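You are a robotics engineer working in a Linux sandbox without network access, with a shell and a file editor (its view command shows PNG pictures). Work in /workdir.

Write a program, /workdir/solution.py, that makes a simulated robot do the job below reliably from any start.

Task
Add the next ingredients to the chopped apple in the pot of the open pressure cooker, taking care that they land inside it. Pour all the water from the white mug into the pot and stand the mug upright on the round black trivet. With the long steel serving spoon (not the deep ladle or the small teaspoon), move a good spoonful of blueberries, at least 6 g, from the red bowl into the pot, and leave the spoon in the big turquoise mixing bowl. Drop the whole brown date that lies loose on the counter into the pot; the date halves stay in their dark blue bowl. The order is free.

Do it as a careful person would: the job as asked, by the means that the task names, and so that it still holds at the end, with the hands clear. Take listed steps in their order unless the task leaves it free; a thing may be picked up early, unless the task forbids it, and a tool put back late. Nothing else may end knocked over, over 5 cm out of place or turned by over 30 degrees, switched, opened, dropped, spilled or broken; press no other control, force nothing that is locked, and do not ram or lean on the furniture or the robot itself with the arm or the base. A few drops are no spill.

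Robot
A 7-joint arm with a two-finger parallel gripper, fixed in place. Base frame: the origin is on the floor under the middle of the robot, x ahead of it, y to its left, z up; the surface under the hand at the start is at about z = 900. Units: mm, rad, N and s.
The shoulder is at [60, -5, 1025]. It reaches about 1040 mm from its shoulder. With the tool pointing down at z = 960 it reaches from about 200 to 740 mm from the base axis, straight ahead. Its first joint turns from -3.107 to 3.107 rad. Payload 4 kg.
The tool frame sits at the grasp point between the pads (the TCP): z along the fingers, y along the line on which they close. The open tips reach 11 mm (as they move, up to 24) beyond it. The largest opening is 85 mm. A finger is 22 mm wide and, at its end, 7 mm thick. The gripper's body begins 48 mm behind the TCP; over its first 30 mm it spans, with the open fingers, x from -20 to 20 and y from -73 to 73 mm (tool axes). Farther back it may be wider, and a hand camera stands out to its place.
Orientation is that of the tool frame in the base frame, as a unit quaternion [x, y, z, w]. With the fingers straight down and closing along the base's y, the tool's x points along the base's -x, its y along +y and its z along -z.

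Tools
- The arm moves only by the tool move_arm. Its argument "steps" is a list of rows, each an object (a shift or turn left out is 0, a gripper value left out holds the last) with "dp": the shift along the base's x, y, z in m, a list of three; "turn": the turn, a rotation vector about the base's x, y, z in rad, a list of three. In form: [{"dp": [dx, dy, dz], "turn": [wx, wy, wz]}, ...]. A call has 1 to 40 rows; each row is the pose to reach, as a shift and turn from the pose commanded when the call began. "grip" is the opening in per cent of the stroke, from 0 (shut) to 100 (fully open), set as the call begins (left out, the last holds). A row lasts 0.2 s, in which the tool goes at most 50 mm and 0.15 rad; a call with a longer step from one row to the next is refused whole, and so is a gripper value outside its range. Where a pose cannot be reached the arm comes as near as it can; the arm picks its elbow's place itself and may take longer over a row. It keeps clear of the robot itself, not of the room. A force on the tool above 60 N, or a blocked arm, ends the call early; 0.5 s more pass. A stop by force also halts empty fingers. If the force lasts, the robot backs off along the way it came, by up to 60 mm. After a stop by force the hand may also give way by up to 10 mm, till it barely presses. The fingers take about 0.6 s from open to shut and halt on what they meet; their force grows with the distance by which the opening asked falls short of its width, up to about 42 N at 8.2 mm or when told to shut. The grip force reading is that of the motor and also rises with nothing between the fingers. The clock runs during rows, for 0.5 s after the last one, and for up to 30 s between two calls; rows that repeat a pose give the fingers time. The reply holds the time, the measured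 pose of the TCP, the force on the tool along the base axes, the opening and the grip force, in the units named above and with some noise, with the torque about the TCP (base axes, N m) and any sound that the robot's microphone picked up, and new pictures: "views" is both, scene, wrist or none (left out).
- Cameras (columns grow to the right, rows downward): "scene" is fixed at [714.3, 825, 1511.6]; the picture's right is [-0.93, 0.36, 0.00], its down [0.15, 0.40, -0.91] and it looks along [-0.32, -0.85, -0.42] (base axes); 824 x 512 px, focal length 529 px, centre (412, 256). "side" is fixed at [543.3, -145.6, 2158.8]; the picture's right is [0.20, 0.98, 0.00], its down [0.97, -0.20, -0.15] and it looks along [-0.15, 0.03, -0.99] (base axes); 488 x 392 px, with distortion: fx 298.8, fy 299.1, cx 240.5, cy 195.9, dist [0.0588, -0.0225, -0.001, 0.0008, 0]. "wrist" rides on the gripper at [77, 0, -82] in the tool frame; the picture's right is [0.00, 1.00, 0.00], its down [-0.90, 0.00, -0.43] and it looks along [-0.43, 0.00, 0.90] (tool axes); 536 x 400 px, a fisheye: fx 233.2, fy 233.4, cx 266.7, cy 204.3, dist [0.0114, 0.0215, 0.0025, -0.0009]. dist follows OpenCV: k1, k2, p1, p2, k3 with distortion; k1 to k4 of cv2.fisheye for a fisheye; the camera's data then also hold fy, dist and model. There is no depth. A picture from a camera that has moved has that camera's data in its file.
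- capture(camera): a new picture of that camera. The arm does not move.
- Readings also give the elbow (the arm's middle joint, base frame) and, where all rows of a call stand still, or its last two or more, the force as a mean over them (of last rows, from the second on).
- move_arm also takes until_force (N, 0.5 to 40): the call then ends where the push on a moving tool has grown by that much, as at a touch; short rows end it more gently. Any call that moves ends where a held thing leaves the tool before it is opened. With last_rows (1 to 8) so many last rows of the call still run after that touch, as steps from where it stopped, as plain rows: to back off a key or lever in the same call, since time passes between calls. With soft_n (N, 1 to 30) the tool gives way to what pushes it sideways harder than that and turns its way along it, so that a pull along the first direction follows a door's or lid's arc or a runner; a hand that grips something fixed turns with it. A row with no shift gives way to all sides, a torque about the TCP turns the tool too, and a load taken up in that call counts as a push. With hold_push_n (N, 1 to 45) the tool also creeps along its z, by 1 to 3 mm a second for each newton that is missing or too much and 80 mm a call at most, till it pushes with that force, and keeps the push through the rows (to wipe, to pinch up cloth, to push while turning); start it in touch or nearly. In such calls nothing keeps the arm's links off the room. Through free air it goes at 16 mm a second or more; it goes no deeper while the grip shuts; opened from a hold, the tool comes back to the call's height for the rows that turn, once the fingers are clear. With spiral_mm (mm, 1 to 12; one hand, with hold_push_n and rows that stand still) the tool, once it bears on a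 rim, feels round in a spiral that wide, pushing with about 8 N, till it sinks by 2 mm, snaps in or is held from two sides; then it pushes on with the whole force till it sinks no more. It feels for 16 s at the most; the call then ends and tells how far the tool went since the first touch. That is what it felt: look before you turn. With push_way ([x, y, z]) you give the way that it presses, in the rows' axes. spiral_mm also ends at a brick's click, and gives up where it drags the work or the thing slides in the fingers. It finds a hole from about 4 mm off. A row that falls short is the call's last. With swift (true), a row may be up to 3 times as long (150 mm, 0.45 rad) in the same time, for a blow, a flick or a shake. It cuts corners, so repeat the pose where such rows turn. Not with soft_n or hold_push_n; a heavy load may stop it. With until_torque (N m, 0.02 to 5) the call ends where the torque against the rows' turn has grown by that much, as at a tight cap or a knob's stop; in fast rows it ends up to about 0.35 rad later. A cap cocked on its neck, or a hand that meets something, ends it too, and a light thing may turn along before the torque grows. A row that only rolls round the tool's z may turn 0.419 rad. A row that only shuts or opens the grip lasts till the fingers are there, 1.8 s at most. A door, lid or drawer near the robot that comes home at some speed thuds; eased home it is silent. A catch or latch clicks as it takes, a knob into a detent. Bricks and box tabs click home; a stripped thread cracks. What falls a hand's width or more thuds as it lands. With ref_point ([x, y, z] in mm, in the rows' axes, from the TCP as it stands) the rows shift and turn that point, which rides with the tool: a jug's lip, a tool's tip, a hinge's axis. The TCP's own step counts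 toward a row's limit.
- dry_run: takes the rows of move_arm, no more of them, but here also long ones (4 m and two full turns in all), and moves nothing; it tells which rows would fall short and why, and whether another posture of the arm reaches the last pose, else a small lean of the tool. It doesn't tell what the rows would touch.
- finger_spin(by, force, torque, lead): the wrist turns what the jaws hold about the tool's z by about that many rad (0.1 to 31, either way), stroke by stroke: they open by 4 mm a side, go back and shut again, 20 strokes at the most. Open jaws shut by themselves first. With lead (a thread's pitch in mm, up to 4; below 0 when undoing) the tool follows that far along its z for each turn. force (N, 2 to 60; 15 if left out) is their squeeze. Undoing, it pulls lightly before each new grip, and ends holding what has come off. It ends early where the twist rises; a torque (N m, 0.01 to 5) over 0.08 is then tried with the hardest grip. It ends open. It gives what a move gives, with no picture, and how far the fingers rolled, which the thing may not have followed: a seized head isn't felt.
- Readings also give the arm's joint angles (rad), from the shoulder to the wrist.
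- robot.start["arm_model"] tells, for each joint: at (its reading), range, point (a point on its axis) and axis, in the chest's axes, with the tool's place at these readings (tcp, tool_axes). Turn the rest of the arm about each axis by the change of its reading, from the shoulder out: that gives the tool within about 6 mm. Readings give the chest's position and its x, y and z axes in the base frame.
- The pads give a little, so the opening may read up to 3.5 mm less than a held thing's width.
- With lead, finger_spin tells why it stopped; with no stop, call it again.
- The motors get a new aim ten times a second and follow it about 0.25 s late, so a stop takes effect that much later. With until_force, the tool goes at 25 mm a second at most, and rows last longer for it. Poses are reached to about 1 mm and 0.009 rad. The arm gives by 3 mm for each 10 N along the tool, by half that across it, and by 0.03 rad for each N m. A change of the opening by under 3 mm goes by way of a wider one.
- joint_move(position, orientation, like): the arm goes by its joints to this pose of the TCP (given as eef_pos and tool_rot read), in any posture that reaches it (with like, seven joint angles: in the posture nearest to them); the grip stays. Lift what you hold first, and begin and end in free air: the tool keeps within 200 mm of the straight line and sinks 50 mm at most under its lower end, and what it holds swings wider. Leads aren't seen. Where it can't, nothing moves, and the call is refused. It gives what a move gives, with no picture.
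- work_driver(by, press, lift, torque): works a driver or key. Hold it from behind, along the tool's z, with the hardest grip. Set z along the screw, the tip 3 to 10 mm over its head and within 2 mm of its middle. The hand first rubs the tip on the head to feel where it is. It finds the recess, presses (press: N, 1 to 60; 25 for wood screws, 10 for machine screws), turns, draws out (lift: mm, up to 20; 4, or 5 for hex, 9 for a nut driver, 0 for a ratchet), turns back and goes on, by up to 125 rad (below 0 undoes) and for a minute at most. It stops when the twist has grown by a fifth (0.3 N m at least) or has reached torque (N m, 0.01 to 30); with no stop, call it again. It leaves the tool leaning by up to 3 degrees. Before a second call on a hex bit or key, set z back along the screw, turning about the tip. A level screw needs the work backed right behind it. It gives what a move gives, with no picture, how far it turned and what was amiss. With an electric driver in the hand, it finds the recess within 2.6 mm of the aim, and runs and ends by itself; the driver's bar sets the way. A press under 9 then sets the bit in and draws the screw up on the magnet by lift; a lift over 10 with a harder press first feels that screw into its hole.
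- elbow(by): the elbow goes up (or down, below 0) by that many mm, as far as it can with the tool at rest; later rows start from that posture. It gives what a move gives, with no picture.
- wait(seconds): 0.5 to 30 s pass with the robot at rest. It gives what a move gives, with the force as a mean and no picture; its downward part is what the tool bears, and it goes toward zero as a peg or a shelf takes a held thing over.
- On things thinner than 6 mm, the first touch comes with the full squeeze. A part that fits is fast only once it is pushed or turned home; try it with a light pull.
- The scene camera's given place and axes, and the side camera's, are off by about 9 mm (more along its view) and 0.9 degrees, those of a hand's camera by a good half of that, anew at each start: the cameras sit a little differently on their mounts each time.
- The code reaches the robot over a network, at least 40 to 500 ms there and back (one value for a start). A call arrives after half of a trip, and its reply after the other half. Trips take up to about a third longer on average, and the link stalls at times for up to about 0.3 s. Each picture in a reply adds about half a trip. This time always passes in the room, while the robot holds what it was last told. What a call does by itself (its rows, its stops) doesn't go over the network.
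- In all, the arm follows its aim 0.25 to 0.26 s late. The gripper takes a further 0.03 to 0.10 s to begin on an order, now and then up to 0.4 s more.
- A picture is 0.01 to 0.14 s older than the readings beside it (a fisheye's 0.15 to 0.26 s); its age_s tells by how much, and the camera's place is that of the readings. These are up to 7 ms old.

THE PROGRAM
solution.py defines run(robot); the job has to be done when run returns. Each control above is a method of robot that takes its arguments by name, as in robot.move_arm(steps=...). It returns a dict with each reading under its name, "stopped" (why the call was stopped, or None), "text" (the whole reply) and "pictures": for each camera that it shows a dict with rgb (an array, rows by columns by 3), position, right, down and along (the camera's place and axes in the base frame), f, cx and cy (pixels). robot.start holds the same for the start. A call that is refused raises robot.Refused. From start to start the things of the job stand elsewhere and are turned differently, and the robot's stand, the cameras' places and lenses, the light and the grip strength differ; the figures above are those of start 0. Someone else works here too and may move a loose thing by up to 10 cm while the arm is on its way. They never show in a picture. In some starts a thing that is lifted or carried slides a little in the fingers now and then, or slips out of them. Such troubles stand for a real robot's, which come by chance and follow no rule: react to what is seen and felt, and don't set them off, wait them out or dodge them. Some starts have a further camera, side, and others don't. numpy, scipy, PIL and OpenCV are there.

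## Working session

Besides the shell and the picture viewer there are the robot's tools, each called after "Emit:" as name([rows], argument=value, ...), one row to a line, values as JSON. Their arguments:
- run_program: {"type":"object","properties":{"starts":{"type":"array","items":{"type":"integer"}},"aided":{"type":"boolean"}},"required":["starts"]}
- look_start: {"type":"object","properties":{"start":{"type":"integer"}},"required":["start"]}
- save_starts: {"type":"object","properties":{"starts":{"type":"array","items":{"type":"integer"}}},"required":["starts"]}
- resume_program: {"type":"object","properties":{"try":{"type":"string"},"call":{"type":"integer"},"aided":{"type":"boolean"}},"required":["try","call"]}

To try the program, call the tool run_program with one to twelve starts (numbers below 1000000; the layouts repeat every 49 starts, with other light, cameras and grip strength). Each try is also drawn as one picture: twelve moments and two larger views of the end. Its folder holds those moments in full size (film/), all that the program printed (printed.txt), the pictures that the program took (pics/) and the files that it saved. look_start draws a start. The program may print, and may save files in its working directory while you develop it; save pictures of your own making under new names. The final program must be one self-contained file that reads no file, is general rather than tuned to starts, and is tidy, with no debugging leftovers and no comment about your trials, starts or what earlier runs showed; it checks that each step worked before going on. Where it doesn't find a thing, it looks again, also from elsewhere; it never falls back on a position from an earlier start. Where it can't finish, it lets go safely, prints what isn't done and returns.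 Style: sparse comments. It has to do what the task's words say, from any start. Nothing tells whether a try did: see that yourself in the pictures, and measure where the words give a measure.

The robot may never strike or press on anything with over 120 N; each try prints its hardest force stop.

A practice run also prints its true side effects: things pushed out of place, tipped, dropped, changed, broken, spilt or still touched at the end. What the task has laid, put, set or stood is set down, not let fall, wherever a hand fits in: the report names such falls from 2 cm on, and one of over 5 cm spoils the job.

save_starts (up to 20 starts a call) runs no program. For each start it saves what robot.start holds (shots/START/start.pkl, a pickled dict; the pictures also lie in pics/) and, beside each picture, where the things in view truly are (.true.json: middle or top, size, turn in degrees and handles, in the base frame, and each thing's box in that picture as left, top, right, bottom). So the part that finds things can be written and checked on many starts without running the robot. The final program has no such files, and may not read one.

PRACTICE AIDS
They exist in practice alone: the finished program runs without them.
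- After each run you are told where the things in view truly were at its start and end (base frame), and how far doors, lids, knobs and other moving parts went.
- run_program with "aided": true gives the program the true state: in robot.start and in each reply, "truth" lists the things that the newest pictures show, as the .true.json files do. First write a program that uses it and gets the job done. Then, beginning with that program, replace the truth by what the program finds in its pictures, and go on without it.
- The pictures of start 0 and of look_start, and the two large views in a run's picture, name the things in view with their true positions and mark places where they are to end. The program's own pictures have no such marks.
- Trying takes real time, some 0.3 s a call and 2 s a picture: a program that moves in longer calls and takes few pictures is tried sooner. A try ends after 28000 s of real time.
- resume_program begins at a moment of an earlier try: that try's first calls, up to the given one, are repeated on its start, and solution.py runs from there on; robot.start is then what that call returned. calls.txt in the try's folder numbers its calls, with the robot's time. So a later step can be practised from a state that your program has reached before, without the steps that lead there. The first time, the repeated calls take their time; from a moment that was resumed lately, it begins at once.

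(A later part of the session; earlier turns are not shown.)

```bash
cd /workdir; cat dev/p0.py dev/p1.py dev/p2.py
```

```text
from collections import namedtuple
from functools import lru_cache
from itertools import product

import cv2
import numpy as np
from scipy import ndimage
from scipy.optimize import least_squares, minimize
from scipy.spatial.transform import Rotation

COUNTER = 900.0
UP = np.array([0.0, 0.0, 1.0])
DOWN = np.diag([1.0, -1.0, -1.0])
rad = np.radians


# ---------------------------------------------------------------- geometry

def flat(angle):
    angle = np.asarray(angle, float)
    return np.stack([np.cos(angle), np.sin(angle), 0 * angle], -1)


def wrap(angle):
    return (angle + np.pi) % (2 * np.pi) - np.pi


def at(place, z):
    return np.array([place[0], place[1], z], float)


def gap(a, b):
    return float(np.hypot(a[0] - b[0], a[1] - b[1]))


def bearing(a, b):
    return float(np.arctan2(b[1] - a[1], b[0] - a[0]))


def turn(vector):
    return Rotation.from_rotvec(vector).as_matrix()


def turn_of(matrix):
    return Rotation.from_matrix(matrix).as_rotvec()


def rx(a):
    return turn([a, 0, 0])


def ry(a):
    return turn([0, a, 0])


def rz(a):
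    return turn([0, 0, a])


def compose(a, b):
    return a[0] + a[1] @ b[0], a[1] @ b[1]


def inverse(pose):
    return -pose[1].T @ pose[0], pose[1].T


def shifted(pose, by):
    return pose[0] + by, pose[1]


def pinned(point, to, R):
    """The pose with these axes that has a point of its own at a place."""
    return to - R @ point, R


def tool(heading, lean, bank=0.0):
    """Tool axes with the camera ahead and the fingers leaning from straight down toward the heading."""
    return rz(heading) @ rx(bank) @ ry(-lean) @ DOWN


def angles(R):
    heading, bank, pitch = Rotation.from_matrix(R @ DOWN).as_euler('ZXY')
    return heading, -pitch, bank


# ---------------------------------------------------------------- the hand

CAMERA_AT = np.array([77.0, 0.0, -82.0])
CAMERA_AXES = np.array([[0, -0.903, -0.43], [1, 0, 0], [0, -0.43, 0.903]])


def fingertip(width):
    """How far the fingertips reach beyond the TCP."""
    return np.sqrt(57 ** 2 - (min(width, 85) / 2 - 5) ** 2) - 32.5


def hand_boxes(width):
    """Pads, linkages, palm and what lies behind them, as (x0, x1, y0, y1, z0, z1) in the tool frame."""
    w, tip = width / 2, fingertip(width)
    return [(-11, 11, w, w + 8, tip - 38, tip), (-11, 11, -w - 8, -w, tip - 38, tip),
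            (-19, 19, w, w + 31, -100, tip - 37), (-19, 19, -w - 31, -w, -100, tip - 37),
            (-20, 20, -64, 64, -100, -57), (-42, 42, -42, 42, -310, -100),
            (-58, -35, -20, 20, -123, -87), (60, 102, -22, 22, -116, -76), (38, 80, -46, 46, -168, -138)]


def box_points(box, step):
    axes = [np.linspace(a, b, int((b - a) / step) + 2) for a, b in np.reshape(box, (3, 2))]
    points = np.stack(np.meshgrid(*axes, indexing='ij'), -1)
    shell = np.ones(points.shape[:3], bool)
    shell[1:-1, 1:-1, 1:-1] = False
    return points[shell]


@lru_cache
def hand_points(width):
    return np.vstack([box_points(box, 16) for box in hand_boxes(width) + [(-20, 20, -40, 40, -57, -48)]])


# ---------------------------------------------------------------- arm

class Arm:
    def __init__(self, robot):
        self.robot = robot
        model, chest = robot.start['arm_model'], np.array(robot.start['chest position'])
        points = np.array(model['point']) + chest
        self.shoulder = at(points[0], points[1][2])
        self.links = np.linalg.norm(np.diff([points[1], points[3], points[5], model['tcp'] + chest], axis=0), axis=1)
        self.limits = np.array(model['range'])
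        self.note(robot.start)

    def note(self, reply):
        self.reply = reply
        self.p = np.array(reply['eef_pos'], float)
        self.R = Rotation.from_quat(reply['tool_rot']).as_matrix()
        self.width = reply['width']
        return reply

    @property
    def pose(self):
        return self.p, self.R

    def azimuth(self, p):
        return bearing(self.shoulder, p)

    def posture(self, p, R):
        """Elbow-up joint angles for a pose, and their least margin to a limit."""
        upper, fore, hand = self.links
        reach = p - hand * R[:, 2] - self.shoulder
        d = np.linalg.norm(reach)
        if not abs(upper - fore) + 1 < d < upper + fore - 8:
            return None, -1.0
        q4 = np.arccos((d * d - upper ** 2 - fore ** 2) / (2 * upper * fore))
        q1 = self.azimuth(p) + wrap(np.arctan2(reach[1], reach[0]) - self.azimuth(p))
        q2 = np.arccos(reach[2] / d) - np.arctan2(fore * np.sin(q4), upper + fore * np.cos(q4))
        wrist = (rz(q1) @ ry(q2 + q4)).T @ R @ rz(np.pi)
        q5, q6, q7 = Rotation.from_matrix(wrist).as_euler('ZYZ')
        q = np.array([q1, q2, 0, q4, -q5, q6, -q7])
        return q, float(np.minimum(q - self.limits[:, 0], self.limits[:, 1] - q).min())

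    def jump(self, p, R):
        """Go by the joints, which also puts the elbow back up."""
        like = self.posture(p, R)[0]
        try:
            reply = self.note(self.robot.joint_move(position=list(map(float, p)), like=like.tolist(),
                                                    orientation=Rotation.from_matrix(R).as_quat().tolist()))
        except self.robot.Refused:
            return self.move(self.arc(self.pose, (p, R)))
        return not reply['stopped']

    def hops(self, poses):
        """Those of the poses that are needed for moves by the joints to stay near the way."""
        kept = poses[:1]
        for pose, after in zip(poses, poses[1:]):
            if max(abs(self.posture(*after)[0] - self.posture(*kept[-1])[0]) / [1.0, 0.5, 1, 0.5, 0.6, 0.5, 1.2]) > 1:
                kept.append(pose)
        return kept[1:] + poses[-1:]

    def raise_elbow(self):
        q = self.posture(*self.pose)[0]
        if q is not None and self.reply['elbow'][2] < self.shoulder[2] + self.links[0] * np.cos(q[1]) - 20:
            self.note(self.robot.elbow(by=300))

    def arc(self, start, end):
        """Poses on a way round the robot's base that does not wind the wrist through its stop."""
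        def polar(p, R):
            heading, lean, bank = angles(R)
            a = self.azimuth(p)
            return np.array([a, gap(self.shoulder, p), p[2], wrap(heading - a), lean, bank])
        a, b = polar(*start), polar(*end)
        n = int(max(abs(b - a) / [0.1, 50, 50, 0.25, 0.25, 0.25])) + 1
        return [(at(self.shoulder + r * flat(az), z), tool(az + heading, lean, bank))
                for az, r, z, heading, lean, bank in np.linspace(a, b, n + 1)[1:]]

    def rows(self, poses, origin):
        return [{'dp': ((p - origin[0]) / 1000).tolist(), 'turn': turn_of(R @ origin[1].T).tolist()} for p, R in poses]

    def reaches(self, poses):
        poses = poses[::-(len(poses) // 40 + 1)][::-1]
        return 'fall short' not in self.robot.dry_run(steps=self.rows(poses, self.pose))['text']

    def move(self, poses, speed=220.0, spin=0.68, ramp=0.4, hold=0, **options):
        """Run through the poses at no more than speed (mm/s) and spin (rad/s); true if nothing stopped the arm."""
        poses = [(self.p, self.R)] + [(np.asarray(p, float), R) for p, R in poses]
        turns = [turn_of(b[1] @ a[1].T) for a, b in zip(poses, poses[1:])]
        spans = [max(np.linalg.norm(b[0] - a[0]) / speed, np.linalg.norm(w) / spin, 1e-4)
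                 for a, b, w in zip(poses, poses[1:], turns)]
        clock = np.r_[0, np.cumsum(spans)]
        n = int(np.ceil((clock[-1] + ramp) / 0.2))
        pace = np.minimum(1, np.minimum(np.arange(n) + 0.5, n - 0.5 - np.arange(n)) * 0.2 / max(ramp, 1e-6))
        way = []
        for t in np.cumsum(pace) / pace.sum() * clock[-1]:
            i = min(np.searchsorted(clock, t, 'right') - 1, len(spans) - 1)
            f = (t - clock[i]) / spans[i]
            way.append((poses[i][0] + f * (poses[i + 1][0] - poses[i][0]), turn(f * turns[i]) @ poses[i][1]))
        way += way[-1:] * hold
        origin = poses[0]
        for i in range(0, len(way), 40):
            reply = self.note(self.robot.move_arm(steps=self.rows(way[i:i + 40], origin), **options))
            if reply['stopped'] or 'out of reach' in reply['text']:
                return False
            origin = way[i:i + 40][-1]
        return True

    def wait(self, seconds):
        return self.note(self.robot.wait(seconds=seconds))

    def grip(self, width):
        self.note(self.robot.move_arm(steps=[{'dp': [0, 0, 0]}], grip=float(np.clip(width / 85 * 100, 0, 100))))
        return self.width


# ---------------------------------------------------------------- pictures

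WOOD = np.array([130.0, 85.0, 52.0])


def tone(rgb, name):
    """How much each pixel has a kind of colour, from 0 to 1."""
    def above(value, low, high):
        return np.clip((value - low) / (high - low), 0, 1)
    r, g, b = np.moveaxis(np.log((cv2.GaussianBlur(rgb, (0, 0), 0.7) + 6) / (WOOD + 6)), -1, 0).astype(np.float32)
    light, red, blue = 0.4 * r + 0.6 * g, r - g, b - g
    grey = above(0.8 * blue - red, 0.18, 0.48)
    plain = grey * above(red, -1.1, -0.7) * above(blue, -0.15, 0.1)
    dark = above(-light, 0.45, 0.95)
    black = above(-light, 0.2, 0.9) * above(-red, -0.2, 0.0)
    return {
        'foreign': lambda: np.maximum.reduce([grey, above(red, 0.12, 0.32), dark, above(-red, 0.15, 0.3), above(-blue, 0.25, 0.5)]),
        'white': lambda: plain * above(light, -0.35, 0.25),
        'steel': lambda: np.maximum(plain, above(-light, 0.7, 1.1) * above(-red, -0.15, 0.0)),
        'iron': lambda: plain * above(-light, -0.25, 0.1),
        'black': lambda: black,
        'light': lambda: 1 - black,
        'red': lambda: above(red, 0.5, 1.0),
        'teal': lambda: above(-red, 0.8, 1.3) * above(blue, -0.2, 0.05),
        'brown': lambda: above(red, -0.08, 0.15) * above(-red, -1.3, -1.0) * above(red - light, 0.15, 0.75),
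        'apple': lambda: above(-blue, -0.2, -0.05) * above(light, -0.3, 0.1) * above(-red, 0.05, 0.2),
    }[name]().astype(np.float32)


class View:
    """One picture with its camera. mount is the camera's turn (rad) and shift (mm) on its mount, in its own axes."""

    def __init__(self, picture, mount, width=85.0, held=()):
        self.picture, self.mount = picture, mount
        self.given = np.column_stack([picture['right'], picture['down'], picture['along']])
        self.focal = np.array([picture['f'], picture.get('fy', picture['f'])])
        self.centre = np.array([picture['cx'], picture['cy']])
        self.k = np.r_[1, picture['dist']][::-1]
        self.rgb = picture['rgb'].astype(np.float32)
        self.open = self.unblocked(width, held)
        self.tones = {}
        self.balance()

    def pose(self):
        return self.picture['position'] + self.given @ self.mount[3:], self.given @ turn(self.mount[:3])

    def lens(self, c):
        r = np.hypot(c[..., 0], c[..., 1]) + 1e-9
        theta = np.arctan2(r, c[..., 2])
        return c[..., :2] * (theta * np.polyval(self.k, theta ** 2) / r)[..., None] * self.focal + self.centre

    def project(self, points):
        origin, axes = self.pose()
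        return self.lens((points - origin) @ axes)

    def on_plane(self, pixels, z):
        xy = (np.asarray(pixels, float) - self.centre) / self.focal
        r = np.hypot(xy[..., 0], xy[..., 1]) + 1e-9
        theta = r
        for _ in range(8):
            theta = r / np.polyval(self.k, theta ** 2)
        origin, axes = self.pose()
        ray = np.concatenate([xy * (np.sin(theta) / r)[..., None], np.cos(theta)[..., None]], -1) @ axes.T
        return origin + ray * ((z - origin[2]) / np.minimum(ray[..., 2], -1e-3))[..., None]

    def unblocked(self, width, held):
        """Pixels that show the room and not the hand, what it holds or the lens's dark edge."""
        mask = np.zeros(self.rgb.shape[:2], np.uint8)
        cv2.circle(mask, tuple(int(c) for c in self.centre), int(1.1 * self.focal[0]), 1, -1)
        for points in [box_points(box, 12) for box in hand_boxes(width)[:5]] + list(held):
            pixels = self.lens((points - CAMERA_AT) @ CAMERA_AXES)
            cv2.fillConvexPoly(mask, cv2.convexHull(np.clip(pixels, -999, 999).astype(np.int32)), 0)
        return cv2.erode(mask, np.ones((19, 19), np.uint8)).astype(np.float32)

    def balance(self):
        """Scale the colours so that the counter's wood has the same colour in every picture."""
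        r, g, b = np.moveaxis(cv2.GaussianBlur(self.rgb, (0, 0), 1.5) + 2, -1, 0)
        wood = (self.open > 0) & (r > 1.15 * g) & (r < 2.1 * g) & (g > 1.12 * b) & (g < 2.4 * b) & (r > 40)
        if wood.sum() > 500:
            self.rgb *= (WOOD / np.median(self.rgb[wood], axis=0)).astype(np.float32)

    def tone(self, name):
        if name not in self.tones:
            self.tones[name] = tone(self.rgb, name)
        return self.tones[name]

    def sample(self, image, points):
        pixels = self.project(points).astype(np.float32)
        return cv2.remap(image, pixels[..., 0], pixels[..., 1], cv2.INTER_LINEAR)


def grid(centre, half, step, z):
    a = np.arange(-round(half / step), round(half / step) + 1) * step
    x, y = np.meshgrid(centre[0] + a, centre[1] + a, indexing='ij')
    return np.dstack([x, y, np.full_like(x, z)])


def peak_offset(score, i, j):
    def vertex(a, b, c):
        return 0.5 * (a - c) / min(a - 2 * b + c, -1e-9)
    return np.array([vertex(*score[i - 1:i + 2, j]), vertex(*score[i, j - 1:j + 2])])


def calibrate(views, mount):
    """Fit the mount so that the counter's grain lies at the same place in all views; gives how many patches agree."""
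    step, half = 1.5, 22
    middle = np.mean([v.picture['position'] for v in views], axis=0)
    points = grid(middle, 640, step, COUNTER)
    for reach in (14, 3):
        maps = []
        for v in views:
            steep = np.hypot(*(points - v.pose()[0]).T[:2]).T < 1.2 * (v.pose()[0][2] - COUNTER)
            good = v.sample(v.open * (v.tone('foreign') < 0.6), points) * steep > 0.99
            good = cv2.erode(good.astype(np.uint8), np.ones((7, 7), np.uint8)).astype(np.float32)
            grey = v.sample(np.log(v.rgb[..., 0] + v.rgb[..., 1] + 10), points) * good
            fine, broad = (cv2.GaussianBlur(grey, (0, 0), s) / (cv2.GaussianBlur(good, (0, 0), s) + 1e-6) for s in (1.3, 6))
            maps.append(((fine - broad) * good, cv2.blur(good, (2 * half + 1,) * 2)))
        pairs = []
        for a in range(len(views)):
            for b in range(a):
                pixels = []
                edge = half + reach
                for i, j in np.argwhere(np.minimum(maps[a][1], maps[b][1])[edge:-edge:30, edge:-edge:30] > 0.9) * 30 + edge:
                    score = cv2.matchTemplate(maps[b][0][i - edge:i + edge + 1, j - edge:j + edge + 1],
                                              maps[a][0][i - half:i + half + 1, j - half:j + half + 1], cv2.TM_CCOEFF_NORMED)
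                    m, n = np.unravel_index(score.argmax(), score.shape)
                    if score[m, n] > 0.45 and 0 < m < 2 * reach and 0 < n < 2 * reach:
                        shift = (np.array([m, n]) - reach + peak_offset(score, m, n)) * step
                        pixels.append([views[a].project(points[i, j]), views[b].project(points[i, j] + at(shift, 0))])
                if pixels:
                    pairs.append((views[a], views[b], np.array(pixels)))

        def misfit(x):
            mount[:] = x
            errors = [(a.on_plane(px[:, 0], COUNTER) - b.on_plane(px[:, 1], COUNTER))[:, :2].ravel() for a, b, px in pairs]
            return np.concatenate(errors + [x / [0.02, 0.02, 0.02, 10, 10, 10]])
        for scale in (3.0, 0.6):
            fit = least_squares(misfit, mount.copy(), loss='cauchy', f_scale=scale, x_scale=[0.003] * 3 + [1] * 3)
            mount[:] = fit.x
    return int((np.abs(fit.fun) < 1).sum()) // 2
```

```bash
cd /workdir; cat dev/p3.py
```

```text
# ---------------------------------------------------------------- the things: sizes in mm, heights above the counter

MUG_RADIUS, MUG_HEIGHT, TRIVET_HEIGHT, POT_HEIGHT, SPOON_TIP = 39.0, 95.0, 18.0, 225.0, 134.0


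def spoon_half_width(s):
    handle = np.interp(s, [-134, -129, -100, -37, 35, 48, 56], [3, 8.5, 9, 6.5, 4, 5, 10], 0, 0)
    bowl = 28.5 * np.sqrt(np.clip(1 - ((s - 89) / np.where(s < 89, 37.5, 45)) ** 2, 0, 1))
    return np.maximum(handle, bowl)


def spoon_height(s):
    return np.interp(s, [-134, -100, -70, 0, 35, 55], [1, 2, 5, 16.5, 21, 19.5])


def outline(x, y, z):
    """Points of a closed, counter-clockwise outline and their outward normals."""
    points = np.column_stack(np.broadcast_arrays(x, y, z)).astype(float)
    along = np.roll(points, -1, 0) - np.roll(points, 1, 0)
    normals = np.cross(along, UP)
    return points, normals / np.linalg.norm(normals, axis=1, keepdims=True)


def oval(a, b, z, n=72):
    t = np.arange(n) * 2 * np.pi / n
    return outline(a * np.cos(t), b * np.sin(t), z)


def spoon_outline():
    s = np.r_[-134, -132, np.arange(-128, 50, 6), 89 + np.cos(np.linspace(2.7, 0.1, 22)) * np.linspace(37.5, 45, 22)]
    w, z = spoon_half_width(s), spoon_height(s)
    return outline(np.r_[s, s[::-1]], np.r_[-w, w[::-1]], np.r_[z, z[::-1]])


def ring(inner, outer, stretch=1.0):
    return lambda x, y: (np.hypot(x / stretch, y) >= inner) & (np.hypot(x / stretch, y) <= outer)


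def spoon_part(first, last):
    return lambda x, y: (np.abs(y) < spoon_half_width(x)) & (x >= first) & (x <= last)


def spoon_border(x, y):
    def within(margin):
        return (np.abs(y) < spoon_half_width(x * SPOON_TIP / (SPOON_TIP + margin)) + margin) & (np.abs(x) < SPOON_TIP + margin)
    return within(14) & ~within(4)


# height and size of the top, turns to try, (colour, weight, area) of its look, colour inside its edge, that edge, least score
Shape = namedtuple('Shape', 'z size turns areas edge_tone edge least')
SHAPES = {
    'mug': Shape(MUG_HEIGHT, 52, [0], [('white', 1, ring(32, 39)), ('steel', 0.3, ring(0, 25)), ('white', -0.3, ring(0, 20)),
                                       ('white', -0.8, ring(42, 50))], 'white', oval(39.3, 39.3, MUG_HEIGHT), 0.45),
    'date': Shape(10, 38, rad(np.arange(0, 180, 15)), [('brown', 1, ring(0, 11.5, 1.75)), ('brown', -0.7, ring(15, 21, 1.6)),
                                                       ('foreign', -0.5, ring(15, 21, 1.6))], 'brown', oval(21.5, 12.3, 10, 36), 0.3),
    'spoon': Shape(14, 150, rad(np.arange(0, 360, 4)), [('steel', 0.55, spoon_part(-134, 50)), ('steel', 0.45, spoon_part(50, 134)),
                                                        ('foreign', -1, spoon_border)], 'steel', spoon_outline(), 0.45),
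    'trivet': Shape(15, 106, [0], [('iron', 0.8, ring(82, 90)), ('iron', 0.3, ring(0, 80)), ('iron', -1, ring(94, 104))],
                    'iron', oval(89.5, 89.5, 15), 0.45),
    'red bowl': Shape(54, 100, [0], [('red', 1, ring(72, 86)), ('red', -0.5, ring(0, 30)), ('red', -0.7, ring(90, 99))],
                      'red', oval(87, 87, 54), 0.5),
    'mixing bowl': Shape(85, 120, [0], [('teal', 1, ring(70, 104)), ('teal', -0.7, ring(108, 118))], 'teal', oval(105, 105, 85), 0.5),
    'pot': Shape(POT_HEIGHT, 118, [0], [('black', 1, ring(102, 116)), ('black', -0.7, ring(0, 98)), ('apple', 0.5, ring(0, 85))],
                 'light', oval(99, 99, POT_HEIGHT), 0.35),
}
Place = namedtuple('Place', 'p yaw score')


def tone_maps(views, names, points):
    """Colours at the points, averaged over the views that show them, steep views counting most."""
    total, weight = 0, 0
    for v in views:
        ray = v.pose()[0] - points
        layers = v.sample(np.dstack([v.open] + [v.tone(n) for n in names]), points)
        w = (layers[..., :1] > 0.99) * (ray[..., 2:] ** 2 / (ray ** 2).sum(-1, keepdims=True)) ** 2
        total, weight = total + w * layers[..., 1:], weight + w
    return (total / (weight + 1e-6)).astype(np.float32), weight[..., 0]


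def search(views, name, centre, reach):
    """The best match of a thing's look within reach of the centre and standing at its height, or None."""
    shape = SHAPES[name]
    step = 3.0 if reach > 300 else 2.0
    points = grid(centre, reach + shape.size, step, centre[2] + shape.z)
    names = sorted({area[0] for area in shape.areas})
    maps = tone_maps(views, names, points)[0]
    local = grid([0, 0], shape.size, step, 0)
    n = len(local) // 2
    points = points[n:-n, n:-n]
    far = np.hypot(points[..., 0] - centre[0], points[..., 1] - centre[1]) > reach
    best = Place(None, 0, -1)
    for yaw in shape.turns:
        x, y, _ = np.moveaxis(local @ rz(yaw), -1, 0)
        pattern = np.zeros(x.shape + (len(names),), np.float32)
        for colour, weight, area in shape.areas:
            pattern[..., names.index(colour)] += weight * area(x, y) / area(x, y).sum()
        score = cv2.matchTemplate(maps.reshape(maps.shape[:2] + (-1,)), pattern, cv2.TM_CCORR) - far
        if score.max() > best.score:
            best = Place(at(points[np.unravel_index(score.argmax(), score.shape)], centre[2]), yaw, float(score.max()))
    return best if best.score >= shape.least else None


def edge_score(view, colour, points, normals, blur):
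    """How much stronger a colour is just inside an outline than just outside it."""
    pixels = view.project(points)
    across = view.project(points + normals) - pixels
    across *= blur / (np.linalg.norm(across, axis=1, keepdims=True) + 1e-9)

    def read(image, where):
        return ndimage.map_coordinates(image, where.T[::-1], order=1)
    seen = read(view.open, pixels)
    step = read(view.tone(colour), pixels - across) - read(view.tone(colour), pixels + across)
    return (step * seen).sum() / max(seen.sum(), 0.4 * len(seen))


def climb(score, steps, blurs=(4.0, 1.8)):
    x = np.zeros(len(steps))
    for blur in blurs:
        simplex = x + np.vstack([np.zeros(len(x)), np.diag(steps) * blur / 4])
        result = minimize(lambda x: -score(x, blur), x, method='Nelder-Mead',
                          options={'initial_simplex': simplex, 'xatol': 0.02, 'fatol': 1e-4, 'maxfev': 300})
        x = result.x
    return x, -result.fun


def refine(view, name, place):
    """Move a thing's outline onto its edge in the picture."""
    shape = SHAPES[name]
    points, normals = shape.edge
    turning = len(shape.turns) > 1

    def pose(x):
        return place.p + at(x, 0), place.yaw + (x[2] / shape.size if turning else 0)

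    def score(x, blur):
        p, yaw = pose(x)
        R = rz(yaw)
        return edge_score(view, shape.edge_tone, p + points @ R.T, normals @ R.T, blur)
    x, best = climb(score, [3.0] * (2 + turning))
    return Place(*pose(x), best)


def best_bearing(views, colour, place, inside, outside):
    """The turn about a place that brings the inside points onto a colour and the outside points off it."""
    yaws = rad(np.arange(0, 360, 2))
    turns = Rotation.from_rotvec(np.outer(yaws, UP)).as_matrix()
    score = 0
    for sign, points in ((1, inside), (-1, outside)):
        maps, weight = tone_maps(views, [colour], place.p + np.einsum('aij,nj->ani', turns, points))
        seen = weight > 0
        score = score + sign * (maps[..., 0] * seen).sum(1) / np.maximum(seen.sum(1), 0.3 * len(points))
    score = ndimage.uniform_filter1d(score, 3, mode='wrap')
    return place._replace(yaw=yaws[score.argmax()]), float(score.max())


def mug_handle(views, mug):
    x, z = np.array([46, 52, 58, 64, 69, 72]), np.array([84, 85, 84, 79, 70, 58])

    def strips(*offsets):
        return np.vstack([np.column_stack([x, 0 * x + y, z]) for y in offsets])
    return best_bearing(views, 'white', mug, strips(-4, 0, 4), strips(-14, -11, 11, 14))


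def cooker_lid(views, pot):
    def disc(*radii):
        y, z, _ = np.vstack([oval(r, r, 0, 36)[0] for r in radii]).T
        return np.column_stack([140 + 0.17 * z, y, 328 + z])
    return best_bearing(views, 'white', pot, disc(40, 80, 100, 112), disc(132, 145))
```

```bash
cd /workdir; cat dev/p4.py
```

```text
# ---------------------------------------------------------------- planning

# Each thing as upright tubes in its own frame: x, y, inner radius, outer radius, height.
TUBES = {
    'mug': [(0, 0, 0, 40, 95), (50, 0, 0, 9, 88), (68, 0, 0, 9, 88)],
    'date': [(-9, 0, 0, 13, 19), (9, 0, 0, 13, 19)],
    'spoon': [(s, 0, 0, spoon_half_width(s) + 3, spoon_height(s) + 2) for s in range(-126, 120, 18)],
    'trivet': [(0, 0, 0, 90, TRIVET_HEIGHT)],
    'red bowl': [(0, 0, 76, 88, 55), (0, 0, 0, 80, 26)],
    'mixing bowl': [(0, 0, 94, 106, 86), (0, 0, 80, 106, 40)],
    'pot': [(0, 0, 88, 137, POT_HEIGHT + 2), (0, 0, 0, 155, 190), (-130, 0, 0, 40, 220)]
    + [(163, y, 0, 35, 335 + np.sqrt(121 ** 2 - (1.2 * y) ** 2)) for y in range(-100, 101, 25)],
}
BODIES = {
    'date': np.vstack([oval(21, 12, z, 10)[0] for z in (0, 19)]),
    'spoon': np.vstack([spoon_outline()[0][::2], oval(26, 17, 4, 12)[0] + [90, 0, 0], [[92, 0, 0]]]),
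    'mug': np.vstack([oval(39, 39, z, 16)[0] for z in (0, 32, 64, 95)] + [box_points((48, 77, -7, 7, 12, 87), 20)]),
}
Load = namedtuple('Load', 'name grip')
Plan = namedtuple('Plan', 'cost poses load', defaults=[None])


def frame(place):
    return place.p, rz(place.yaw)


def load_points(load):
    """A held thing's surface in the tool frame; its grip is the tool's pose in the thing's frame."""
    return (BODIES[load.name] - load.grip[0]) @ load.grip[1]


def refit(view, load, pose):
    """The grip as a picture shows it, for a thing that may have slid or turned between the pads."""
    shape = SHAPES[load.name]
    points, normals = shape.edge

    def grip(x):
        return compose(load.grip, (np.array([x[0], 0, x[1]]), ry(x[2] / 100)))

    def score(x, blur):
        p, R = compose(pose, inverse(grip(x)))
        return edge_score(view, shape.edge_tone, p + points @ R.T, normals @ R.T, blur) - 2e-4 * x @ x
    x, best = climb(score, [3.0] * 3, (8.0, 4.0, 1.8))
    return load._replace(grip=grip(x)), best, x


def low_grip(x, height, width, heading, lean):
    """A grip on something flat, with the pads just off the counter."""
    z = 2.5 + fingertip(width) * np.cos(lean) + 11 * np.sin(lean)
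    return at([x, 0] - (z - height) * np.tan(lean) * flat(heading)[:2], z), tool(heading, lean)


class Room:
    """Where things stand, and which ways of doing a step keep the hand clear of them."""

    def __init__(self, arm):
        self.arm, self.places, self.clutter = arm, {}, []

    def tubes(self, skip):
        tubes = self.clutter + [(*self.arm.shoulder[:2], 0, 60, 250)]
        for name, place in self.places.items():
            if name not in skip:
                for x, y, inner, outer, top in TUBES[name]:
                    x, y, top = place.p + rz(place.yaw) @ [x, y, top - COUNTER]
                    tubes.append((x, y, inner, outer, top))
        return np.array(tubes)

    def clearance(self, points, tubes, enough):
        points = points[points[:, 2].argsort()] - [0, 0, COUNTER]
        outside = np.maximum(points[:, :2].min(0) - tubes[:, :2], tubes[:, :2] - points[:, :2].max(0)).max(1)
        for x, y, inner, outer, top in tubes[(outside < tubes[:, 3] + enough) & (tubes[:, 4] + enough > points[0, 2])]:
            low = points[:np.searchsorted(points[:, 2], top + enough)]
            r = np.hypot(low[:, 0] - x, low[:, 1] - y)
            side = np.maximum(np.maximum(inner - r, r - outer), 0)
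            enough = np.hypot(side, np.maximum(low[:, 2] - top, 0)).min(initial=enough)
        return enough

    def choose(self, plans, width, skip=(), enough=15.0, then=None):
        """The plan that does best on its own cost, on clearance and on joint travel; None if none is safe."""
        tubes = self.tubes(skip)
        best = Plan(np.inf, None)
        for plan in sorted(plans, key=lambda plan: plan.cost):
            if plan.cost >= best.cost:
                break
            margin = min(self.arm.posture(*pose)[1] for pose in plan.poses)
            cost = plan.cost + 60 * max(0.2 - margin, 0)
            if margin < 0.03 or cost >= best.cost:
                continue
            body = np.vstack([hand_points(width)] + ([load_points(plan.load)] if plan.load else []))
            room = self.clearance(np.vstack([p + body @ R.T for p, R in plan.poses]), tubes, enough)
            cost += 30 * (1 - room / enough)
            if room > 3 and cost < best.cost:
                cost += then(plan) if then else 0
                best = plan._replace(cost=cost) if cost < best.cost else best
        return best if best.poses else None

    def headings(self, name, step=15):
        """Headings at a thing, with a small cost for turning away from the radial one."""
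        radial = self.arm.azimuth(self.places[name].p)
        return [(radial + rad(a), abs(a) / 30) for a in range(-165, 166, step)]

    def route(self, end, load):
        """A way to a pose: up, in toward the base if need be, round, out and down."""
        def moved(pose, z, radius=np.inf):
            r = min(gap(self.arm.shoulder, pose[0]), radius)
            return at(self.arm.shoulder + r * flat(self.arm.azimuth(pose[0])), z), pose[1]
        plans, start = [], self.arm.pose
        for (i, height), (j, radius) in product(enumerate((60, 150, 220, 300, 380)), enumerate((np.inf, 540, 450, 380))):
            a, b = (max(pose[0][2], COUNTER + height) for pose in (start, end))
            stops = [moved(start, a), moved(start, a, radius), moved(end, b, radius), moved(end, b)]
            poses = stops[:1] + [pose for pair in zip(stops, stops[1:]) for pose in self.arm.arc(*pair)]
            plans.append(Plan(0.5 * i + 0.4 * j, poses, load))
        plan = self.choose(plans, round(self.arm.width), enough=35)
        return plan and plan.poses + [end]

    def viewpoint(self, name, load):
        """A pose that shows a thing, clear of the fingers and of what they hold."""
        shape, plans = SHAPES[name], []
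        target = self.places[name].p + shape.z * UP
        leans = [angles(load.grip[1])[1]] if load and load.name != 'date' else rad([15, 35, 55])
        for (heading, cost), lean, more in product(self.headings(name, 30), leans, (0, 60, 120)):
            R = tool(heading, lean)
            sight = [0.0, 0, 1] if load else [-0.3, 0, 0.95]
            p = target - R @ (CAMERA_AT + np.multiply(sight, 200 + 0.6 * shape.size + more + (70 if load else 0)))
            plans.append(Plan(cost + 3 * lean + more / 30, [(p, R)], load))
        return self.choose(plans, round(self.arm.width), enough=40)

    # Each plan below starts at a pose from which the camera sees its thing, and which is free from above.

    def take_date(self):
        plans = []
        for side, skew, lean in product((0, 180), (0, -15, 15, -30, 30), (0, 15, 30)):
            grip = low_grip(0, 10, 23, rad(side + skew), rad(lean))
            pose = compose(frame(self.places['date']), grip)
            turned = abs(wrap(angles(pose[1])[0] - self.arm.azimuth(pose[0])))
            plans.append(Plan(abs(skew) / 4 + lean / 8 + turned, [shifted(pose, z * UP) for z in (70, 35, 0)]))
        return self.choose(plans, DATE_OPENING, ['date'])

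    def drop_date(self, load):
        plans = []
        for (heading, cost), lean, z in product(self.headings('pot'), (35, 45, 55, 65), (235, 250, 270)):
            pose = pinned(np.array([0, 0, 15.0]), self.places['pot'].p + z * UP, tool(heading, rad(lean)))
            before = shifted(pose, 110 * UP - 110 * flat(heading))
            plans.append(Plan(cost + z / 8 + lean / 20, [before, shifted(pose, 40 * UP - 30 * flat(heading)), pose], load))
        return self.choose(plans, DATE_OPENING)

    def take_spoon(self):
        plans = []
        for lean, skew in product((35, 30, 25, 20), (0, -8, 8)):
            pose = compose(frame(self.places['spoon']), low_grip(5, 17, 9, rad(skew), rad(lean)))
            plans.append(Plan((35 - lean) / 2 + abs(skew), [shifted(pose, z * UP) for z in (80, 40, 0)]))
        return self.choose(plans, SPOON_OPENING, ['spoon'])

    def spoon_poses(self, load, name, heading, steps, point=(SPOON_TIP, 0, 19.5)):
        """Tool poses for steps of the spoon's tip: how far ahead of a thing's middle, how high, pitch and roll."""
        return [compose(pinned(np.array(point), self.places[name].p + x * flat(heading) + z * UP,
                               rz(heading) @ ry(rad(pitch)) @ rx(rad(roll))), load.grip) for x, z, pitch, roll in steps]

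    def scoop(self, load):
        steps = [(x, z, pitch, 0) for x, z, pitch in SCOOP]
        plans = [Plan(cost, self.spoon_poses(load, 'red bowl', heading, steps), load) for heading, cost in self.headings('red bowl')]
        return self.choose(plans, 10, ['red bowl'])

    def tip_spoon(self, load):
        plans = []
        for (heading, cost), side, (x, nose) in product(self.headings('pot'), (-1, 1), ((0, 0), (-15, 0), (-25, -8))):
            for z in (245, 260, 275):
                steps = [(x - 130, 275, nose, 0), (x - 60, 270, nose, 0), (x, 265, nose, 0)]
                steps += [(x, z, nose + 30 * (roll / 90) ** 2, side * roll) for roll in range(18, 91, 18)]
                plans.append(Plan(cost + (z - 245 - x) / 5, self.spoon_poses(load, 'pot', heading, steps, (90, 0, 15)), load))
        return self.choose(plans, 10)

    def lay_spoon(self, load):
        plans = []
        steps = [(30, 150, 15, 0), (45, 70, LAY_PITCH, 0), (50, 32, LAY_PITCH, 0), (50, 6, LAY_PITCH, 0)]
        for heading, cost in self.headings('mixing bowl'):
            end = self.places['mixing bowl'].p - 190 * flat(heading)
            crowding = max(200 - gap(end, self.places['trivet'].p), 0) / 10
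            plans.append(Plan(cost + crowding, self.spoon_poses(load, 'mixing bowl', heading, steps), load))
        return self.choose(plans, SPOON_OPENING, ['mixing bowl'])

    def take_mug(self):
        """The pads go on the mug's body, with its handle beyond them or under the palm."""
        mug, plans = frame(self.places['mug']), []
        grips = [(a, lean, 71, abs(a) / 15 + abs(lean - 55) / 5) for a in range(-54, 55, 9) for lean in (45, 55, 65)]
        grips += [(180 + a, 50, 78, 8 + abs(a) / 10) for a in range(-20, 21, 10)]
        for a, lean, z, cost in grips:
            pose = compose(mug, (at(-2 * flat(rad(a)), z), tool(rad(a), rad(lean))))
            back = -flat(angles(pose[1])[0])
            turned = abs(wrap(angles(pose[1])[0] - self.arm.azimuth(pose[0])))
            plans.append(Plan(cost + 2 * turned, [shifted(pose, d * back + z * UP) for d, z in ((60, 50), (42, 6), (0, 0))]))

        def rest(plan):
            load = Load('mug', compose(inverse(mug), plan.poses[-1]))
            pour, stand = self.pour(load), self.stand_mug(load)
            return 0.3 * (pour.cost + stand.cost) if pour and stand else np.inf
        return self.choose(plans, 85, ['mug'], then=rest)

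    def pour(self, load):
        """The lip stays over the pot's middle, and is a part of the rim away from both the fingers and the handle."""
        plans, ahead = [], angles(load.grip[1])[0]
        for (heading, cost), side, short, z in product(self.headings('pot')[6:-6], (-60, -72, 60, 72), (0, 20), (270, 290)):
            lip, way = ahead + rad(side), heading + rad(side)
            if abs(wrap(lip)) > rad(55):
                spot = self.places['pot'].p - 10 * flat(way) - short * flat(heading)
                poses = [compose(pinned(at(MUG_RADIUS * flat(lip), MUG_HEIGHT), spot + max(z, 243 + MUG_HEIGHT * np.cos(tilt)) * UP,
                                        rz(way) @ ry(tilt) @ rz(-lip)), load.grip) for tilt in rad(np.arange(0, 109, 18))]
                cost += (z - 270 + short + abs(side) - 60) / 4
                plans.append(Plan(cost, [shifted(poses[0], -150 * flat(heading))] + poses, load))
        return self.choose(plans, 78, ['mug'])

    def stand_mug(self, load):
        plans, ahead = [], angles(load.grip[1])[0]
        for heading, cost in self.headings('trivet'):
            pose = compose((self.places['trivet'].p + TRIVET_HEIGHT * UP, rz(heading - ahead)), load.grip)
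            steps = ((250, 90), (60, 60), (0, 40), (0, 12), (0, 0))
            plans.append(Plan(cost, [shifted(pose, z * UP - d * flat(heading)) for d, z in steps], load))
        return self.choose(plans, 85, ['mug', 'trivet'], enough=25)


DATE_OPENING, SPOON_OPENING, LAY_PITCH = 52, 34, 33
SCOOP = [(45, 110, 0), (40, 70, 8), (20, 45, 30), (-25, 35, 58), (-28, 9, 58), (5, 8, 44), (40, 9, 31), (54, 12, 26), (62, 22, 21),
         (68, 34, 15), (73, 48, 9), (62, 68, 0), (45, 100, 0)]
```

```bash
cd /workdir; cat dev/dbg.py dev/p5.py; cat dev/mk.sh dev/lg.sh
```

```text
import pickle, time
class Spy:
    """dev only: logs every call"""
    def __init__(s, robot):
        s._r = robot; s.start = robot.start; s.Refused = robot.Refused; s.log = []; s.shots = []; s.tag = ''; s.last = robot.start
        s.truth = {}
        for t in robot.start.get('truth') or []: s.truth[t['name']] = t
    def __getattr__(s, name):
        def call(**kw):
            try: r = getattr(s._r, name)(**kw)
            except s.Refused as e: s.say('REFUSED', name, e); raise
            for t in r.get('truth') or []: s.truth[t['name']] = t
            if 'eef_pos' in r: s.last = r
            s.log.append((name, s.tag, kw, {k: v for k, v in r.items() if k not in ('pictures', 'truth')}))
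            for c, pic in (r.get('pictures') or {}).items():
                s.shots.append(dict(pic, cam=c, tag=s.tag, call=len(s.log), eef=s.last['eef_pos'], quat=s.last['tool_rot'], width=s.last['width'], truth=r.get('truth')))
            if name == 'dry_run': s.say('  dry', r['text'])
            if name not in ('capture', 'dry_run'):
                extra = [l for l in r['text'].split('\n') if l.split(':')[0] not in ('time_s','eef_pos','tool_rot','wrist_force','moment','width','finger_force','joint angles','elbow','chest position','chest axes','mean force',"joints allow a turn about the tool's z of")]
                h, l, b = np.degrees(angles(Rotation.from_quat(r['tool_rot']).as_matrix()))
                s.say('  #%d %s t%.0f p%s h%.0f l%.0f b%.0f F%s M%s w%s f%s q%s %s' % (len(s.log), name[:4], r['time_s'], r['eef_pos'], h, l, b, r['wrist_force'], r['moment'], r['width'], r['finger_force'], np.round(r['joint angles'], 1).tolist(), ' | '.join(extra)))
            return r
        return call
    def say(s, *a):
        with open('log.txt', 'a') as f: print(*a, file=f)
    def save(s):
        st = dict(s.start)
        pickle.dump(dict(shots=s.shots, log=s.log, start=st), open('data.pkl', 'wb'))
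    def seen(s, name, place):
        tn = {'spoon': 'serving spoon', 'red bowl': 'blueberry bowl', 'pot': 'inner pot'}.get(name, name); t = s.truth.get(tn); e = ''
        if t:
            c = at(t['centre'], 0) - (19 * flat(rad(t['yaw'])) if name == 'mug' else 0)
            e = 'err %s dyaw %.0f' % ((place.p - c)[:2].round(1), np.degrees(wrap(place.yaw - rad(t['yaw']))))
        s.say('SEEN', s.tag, name, place.p.round(1), 'yaw %.0f score %.2f' % (np.degrees(place.yaw), place.score), e)
    def held(s, load, pose, score, x):
        t = s.truth.get({'spoon': 'serving spoon'}.get(load.name, load.name)); e = ''
        p, R = compose(pose, inverse(load.grip)); s.shots[-1]['grip'] = tuple(load.grip); s.shots[-1]['load'] = load.name
        if t:
            c = p + R @ ([19, 0, 47.5] if load.name == 'mug' else [0, 0, 10.8])
            e = 'true-model (tool) %s dtilt %.0f' % (((np.array(t['centre']) - c) @ pose[1]).round(1), t['tilt'] - np.degrees(np.arccos(R[2, 2])))
        s.say('HELD', s.tag, load.name, 'score %.2f' % score, np.round(x, 1), e)


# ---------------------------------------------------------------- the job

class Trouble(Exception):
    pass


def need(value, trouble):
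    if not value:
        raise Trouble(trouble)
    return value


# opening before and after the grasp, and the widths that tell that the thing is held
Grasp = namedtuple('Grasp', 'opening squeeze least most')
GRASPS = {'date': Grasp(DATE_OPENING, 15, 17, 34), 'spoon': Grasp(SPOON_OPENING, 0, 5, 22), 'mug': Grasp(85, 0, 68, 83)}


class Cook:
    def __init__(self, robot):
        self.robot, self.arm = robot, Arm(robot)
        self.room = Room(self.arm)
        self.mount = np.zeros(6)
        self.load, self.filled, self.way_in = None, False, []

    # moving

    def check(self, free=True):
        if self.load:
            if not free:
                self.arm.wait(0.6)
            name, grasp = self.load.name, GRASPS[self.load.name]
            if not grasp.least < self.arm.width < grasp.most:
                self.room.places[name] = Place(at(self.arm.p, COUNTER), 0, 0)
                self.load, self.filled = None, False
                raise Trouble('the %s slipped out' % name)
        need(free, 'the arm was stopped')

    def move(self, poses, speed=120.0, spin=0.45, **options):
        self.check(self.arm.move(poses, speed, spin, **options))

    def feel(self, poses, force=2.5):
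        """Move gently; true if something was touched on the way."""
        free = self.arm.move(poses, 25, 0.25, ramp=0, until_force=force)
        if not free:
            self.arm.wait(0.6)
        self.check()
        return not free

    def travel(self, pose, then=()):
        poses = need(self.room.route(pose, self.load), 'there is no free way')
        if self.filled and self.arm.reaches(poses + list(then)):
            return self.move(poses, hold=1)
        if poses[0][0][2] > self.arm.p[2] + 2:
            self.move(poses[:1])
        self.arm.raise_elbow()
        for hop in self.arm.hops(poses[:-1]):
            self.check(self.arm.jump(*hop))
        self.move([pose], hold=1)

    def back_out(self):
        """Return along the way by which the hand came to a thing."""
        poses, self.way_in = self.way_in, []
        if poses:
            away = [np.linalg.norm(p - self.arm.p) + 100 * np.linalg.norm(turn_of(R @ self.arm.R.T)) for p, R in poses]
            self.move(poses[max(np.argmin(away) - 1, 0)::-1], 90)

    # looking

    def picture(self, masked=True):
        held = [load_points(self.load)] if self.load and masked else []
        return View(self.robot.capture(camera='wrist')['pictures']['wrist'], self.mount, self.arm.width, held)

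    def sweep(self, stops):
        views = []
        for azimuth, radius, height, heading, lean in stops:
            pose = at(self.arm.shoulder + radius * flat(rad(azimuth)), COUNTER + height), tool(rad(azimuth + heading), rad(lean))
            self.check(self.arm.jump(*pose))
            self.arm.wait(0.5)
            views.append(self.picture())
        return views

    def survey(self):
        base = at(self.arm.shoulder, COUNTER)
        views = self.sweep([(a, 400, 350, 0, 50) for a in (-45, 0, 45)] + [(a, 400, 350, 0, 20) for a in (60, 25, -10, -45, -80)])
        pot = need(search(views, 'pot', base, 950), 'the pot was not found')
        a = np.degrees(self.arm.azimuth(pot.p))
        views += self.sweep([(a - 45, 450, 250, 75, 15), (a - 25, 360, 250, 0, 0), (a - 30, 420, 250, -75, 15)])
        inliers = calibrate(views, self.mount)
        self.robot.say('calib', inliers, self.mount.round(3))
        for name in SHAPES:
            place = search(views, name, base, 950 if name == 'pot' else 800)
            if place:
                self.room.places[name] = self.oriented(views, name, place)
                self.robot.seen(name, self.room.places[name])

    def oriented(self, views, name, place):
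        finder = {'mug': mug_handle, 'pot': cooker_lid}.get(name)
        return finder(views, place)[0] if finder else place

    def find(self, name):
        self.robot.tag = 'find ' + name
        self.travel(need(self.room.viewpoint(name, self.load), 'the %s cannot be viewed' % name).poses[0])
        view = self.picture()
        place = need(search([view], name, self.room.places[name].p, 140), 'the %s was not found' % name)
        self.room.places[name] = self.oriented([view], name, refine(view, name, place))
        self.robot.seen(name, self.room.places[name])

    def confirm(self, name):
        old = self.room.places[name]
        new = refine(self.picture(), name, old)
        self.robot.seen(name, new)
        return new if new.score > 0.3 and gap(new.p, old.p) < 8 else None

    def look_at_load(self):
        if self.load.name != 'date':
            load, score, x = refit(self.picture(masked=False), self.load, self.arm.pose)
            self.robot.held(self.load, self.arm.pose, score, x)

    def approach(self, name, planner):
        """Go to the start of a plan for a thing and look again from there; gives the plan's poses."""
        self.robot.tag = 'near ' + name
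        for attempt in range(3):
            if attempt or not self.load:
                self.find(name)
            poses = need(planner(), 'there is no room at the ' + name).poses
            self.travel(poses[0], poses[1:])
            place = self.confirm(name)
            if place:
                change = compose(frame(place), inverse(frame(self.room.places[name])))
                self.room.places[name] = place
                self.way_in = [compose(change, pose) for pose in poses]
                return self.way_in
        raise Trouble('the %s is not where it was' % name)

    # handling

    def take(self, name):
        grasp = GRASPS[name]
        self.arm.grip(grasp.opening)
        poses = self.approach(name, getattr(self.room, 'take_' + name))
        self.robot.tag = 'take ' + name
        for pose in poses[1:]:
            self.feel([pose])
            need(self.confirm(name), 'the %s was moved' % name)
            need(np.linalg.norm(self.arm.p - pose[0]) < 4, 'something is in the way at the ' + name)
        need(grasp.least < self.arm.grip(grasp.squeeze) < grasp.most, 'the %s was missed' % name)
        p, R = compose(inverse(frame(self.room.places.pop(name))), self.arm.pose)
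        heading, lean, _ = angles(R)
        heading *= name == 'mug'
        self.load = Load(name, (at(flat(heading) * (p @ flat(heading)), p[2]), tool(heading, lean)))
        self.filled, self.way_in = name == 'mug', []
        self.move([shifted(self.arm.pose, 40 * UP)], 60, hold=1)
        self.look_at_load()

    def release(self):
        self.arm.grip(GRASPS[self.load.name].opening)
        self.load = None

    def drop_date(self):
        poses = self.approach('pot', lambda: self.room.drop_date(self.load))
        self.robot.tag = 'drop'
        self.move(poses[1:], hold=1)
        self.release()
        self.back_out()
        self.picture()

    def spoon_berries(self):
        poses = self.approach('red bowl', lambda: self.room.scoop(self.load))
        self.robot.tag = 'scoop'
        self.look_at_load()
        self.move(poses[1:4], 80)
        self.move(poses[4:5], 30)
        self.move(poses[5:], 45, 0.4, hold=1)
        self.filled, self.way_in = True, []
        self.look_at_load()
        poses = self.approach('pot', lambda: self.room.tip_spoon(self.load))
        self.robot.tag = 'tip'
        self.look_at_load()
        self.move(poses[1:3], 80)
        self.move(poses[3:], 80, 0.35, hold=4)
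        self.filled = False
        self.look_at_load()
        self.back_out()
        self.look_at_load()

    def lay_spoon(self):
        poses = self.approach('mixing bowl', lambda: self.room.lay_spoon(self.load))
        self.robot.tag = 'lay'
        self.look_at_load()
        self.move(poses[1:-1], 80)
        self.feel(poses[-1:])
        self.release()
        self.way_in = []
        self.move([shifted(self.arm.pose, 90 * UP)], 80)
        self.picture()

    def pour_water(self):
        poses = self.approach('pot', lambda: self.room.pour(self.load))
        self.robot.tag = 'pour'
        self.look_at_load()
        self.move(poses[1:3], 80, 0.3, hold=5)
        self.move(poses[3:], 80, 0.18, hold=12)
        self.filled = False
        self.look_at_load()
        self.back_out()

    def stand_mug(self):
        poses = self.approach('trivet', lambda: self.room.stand_mug(self.load))
        self.robot.tag = 'stand'
        self.look_at_load()
        self.move(poses[1:-1], 100)
        self.picture()
        need(self.feel([shifted(poses[-1], -8 * UP)], 3), 'the mug did not meet the trivet')
        self.release()
        self.way_in = []
        back = -flat(angles(self.arm.R)[0])
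        self.move([shifted(self.arm.pose, d * back + z * UP) for d, z in ((42, 8), (60, 90))], 60)
        self.picture()

    def attempt(self, name, step):
        for _ in range(4):
            try:
                if not self.load:
                    self.take(name)
                return step()
            except Trouble as trouble:
                print('Trouble:', trouble)
                self.robot.say('TROUBLE', trouble)
                self.picture()
                if not self.load:
                    self.arm.grip(GRASPS[name].opening)
                self.back_out()
        raise Trouble('gave up')


def run(robot):
    robot = Spy(robot)
    try:
        cook = Cook(robot)
        cook.survey()
        for name, step in [('date', cook.drop_date), ('spoon', cook.spoon_berries), ('spoon', cook.lay_spoon),
                           ('mug', cook.pour_water), ('mug', cook.stand_mug)]:
            cook.attempt(name, step)
    except Trouble as trouble:
        print('Not done:', trouble)
    finally:
        robot.save()
cd /workdir; cat dev/p0.py dev/p1.py dev/p2.py dev/p3.py dev/p4.py dev/dbg.py dev/p5.py > solution.py; python3 -c "import ast;ast.parse(open('solution.py').read())"
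# lg.sh run first last
sed -n "${2:-1},${3:-999}p" /workdir/runs/$1/log.txt | sed -E 's/ move / /; s/, /,/g; s/ q\[[^]]*\]//' | cut -c1-${4:-200}
```

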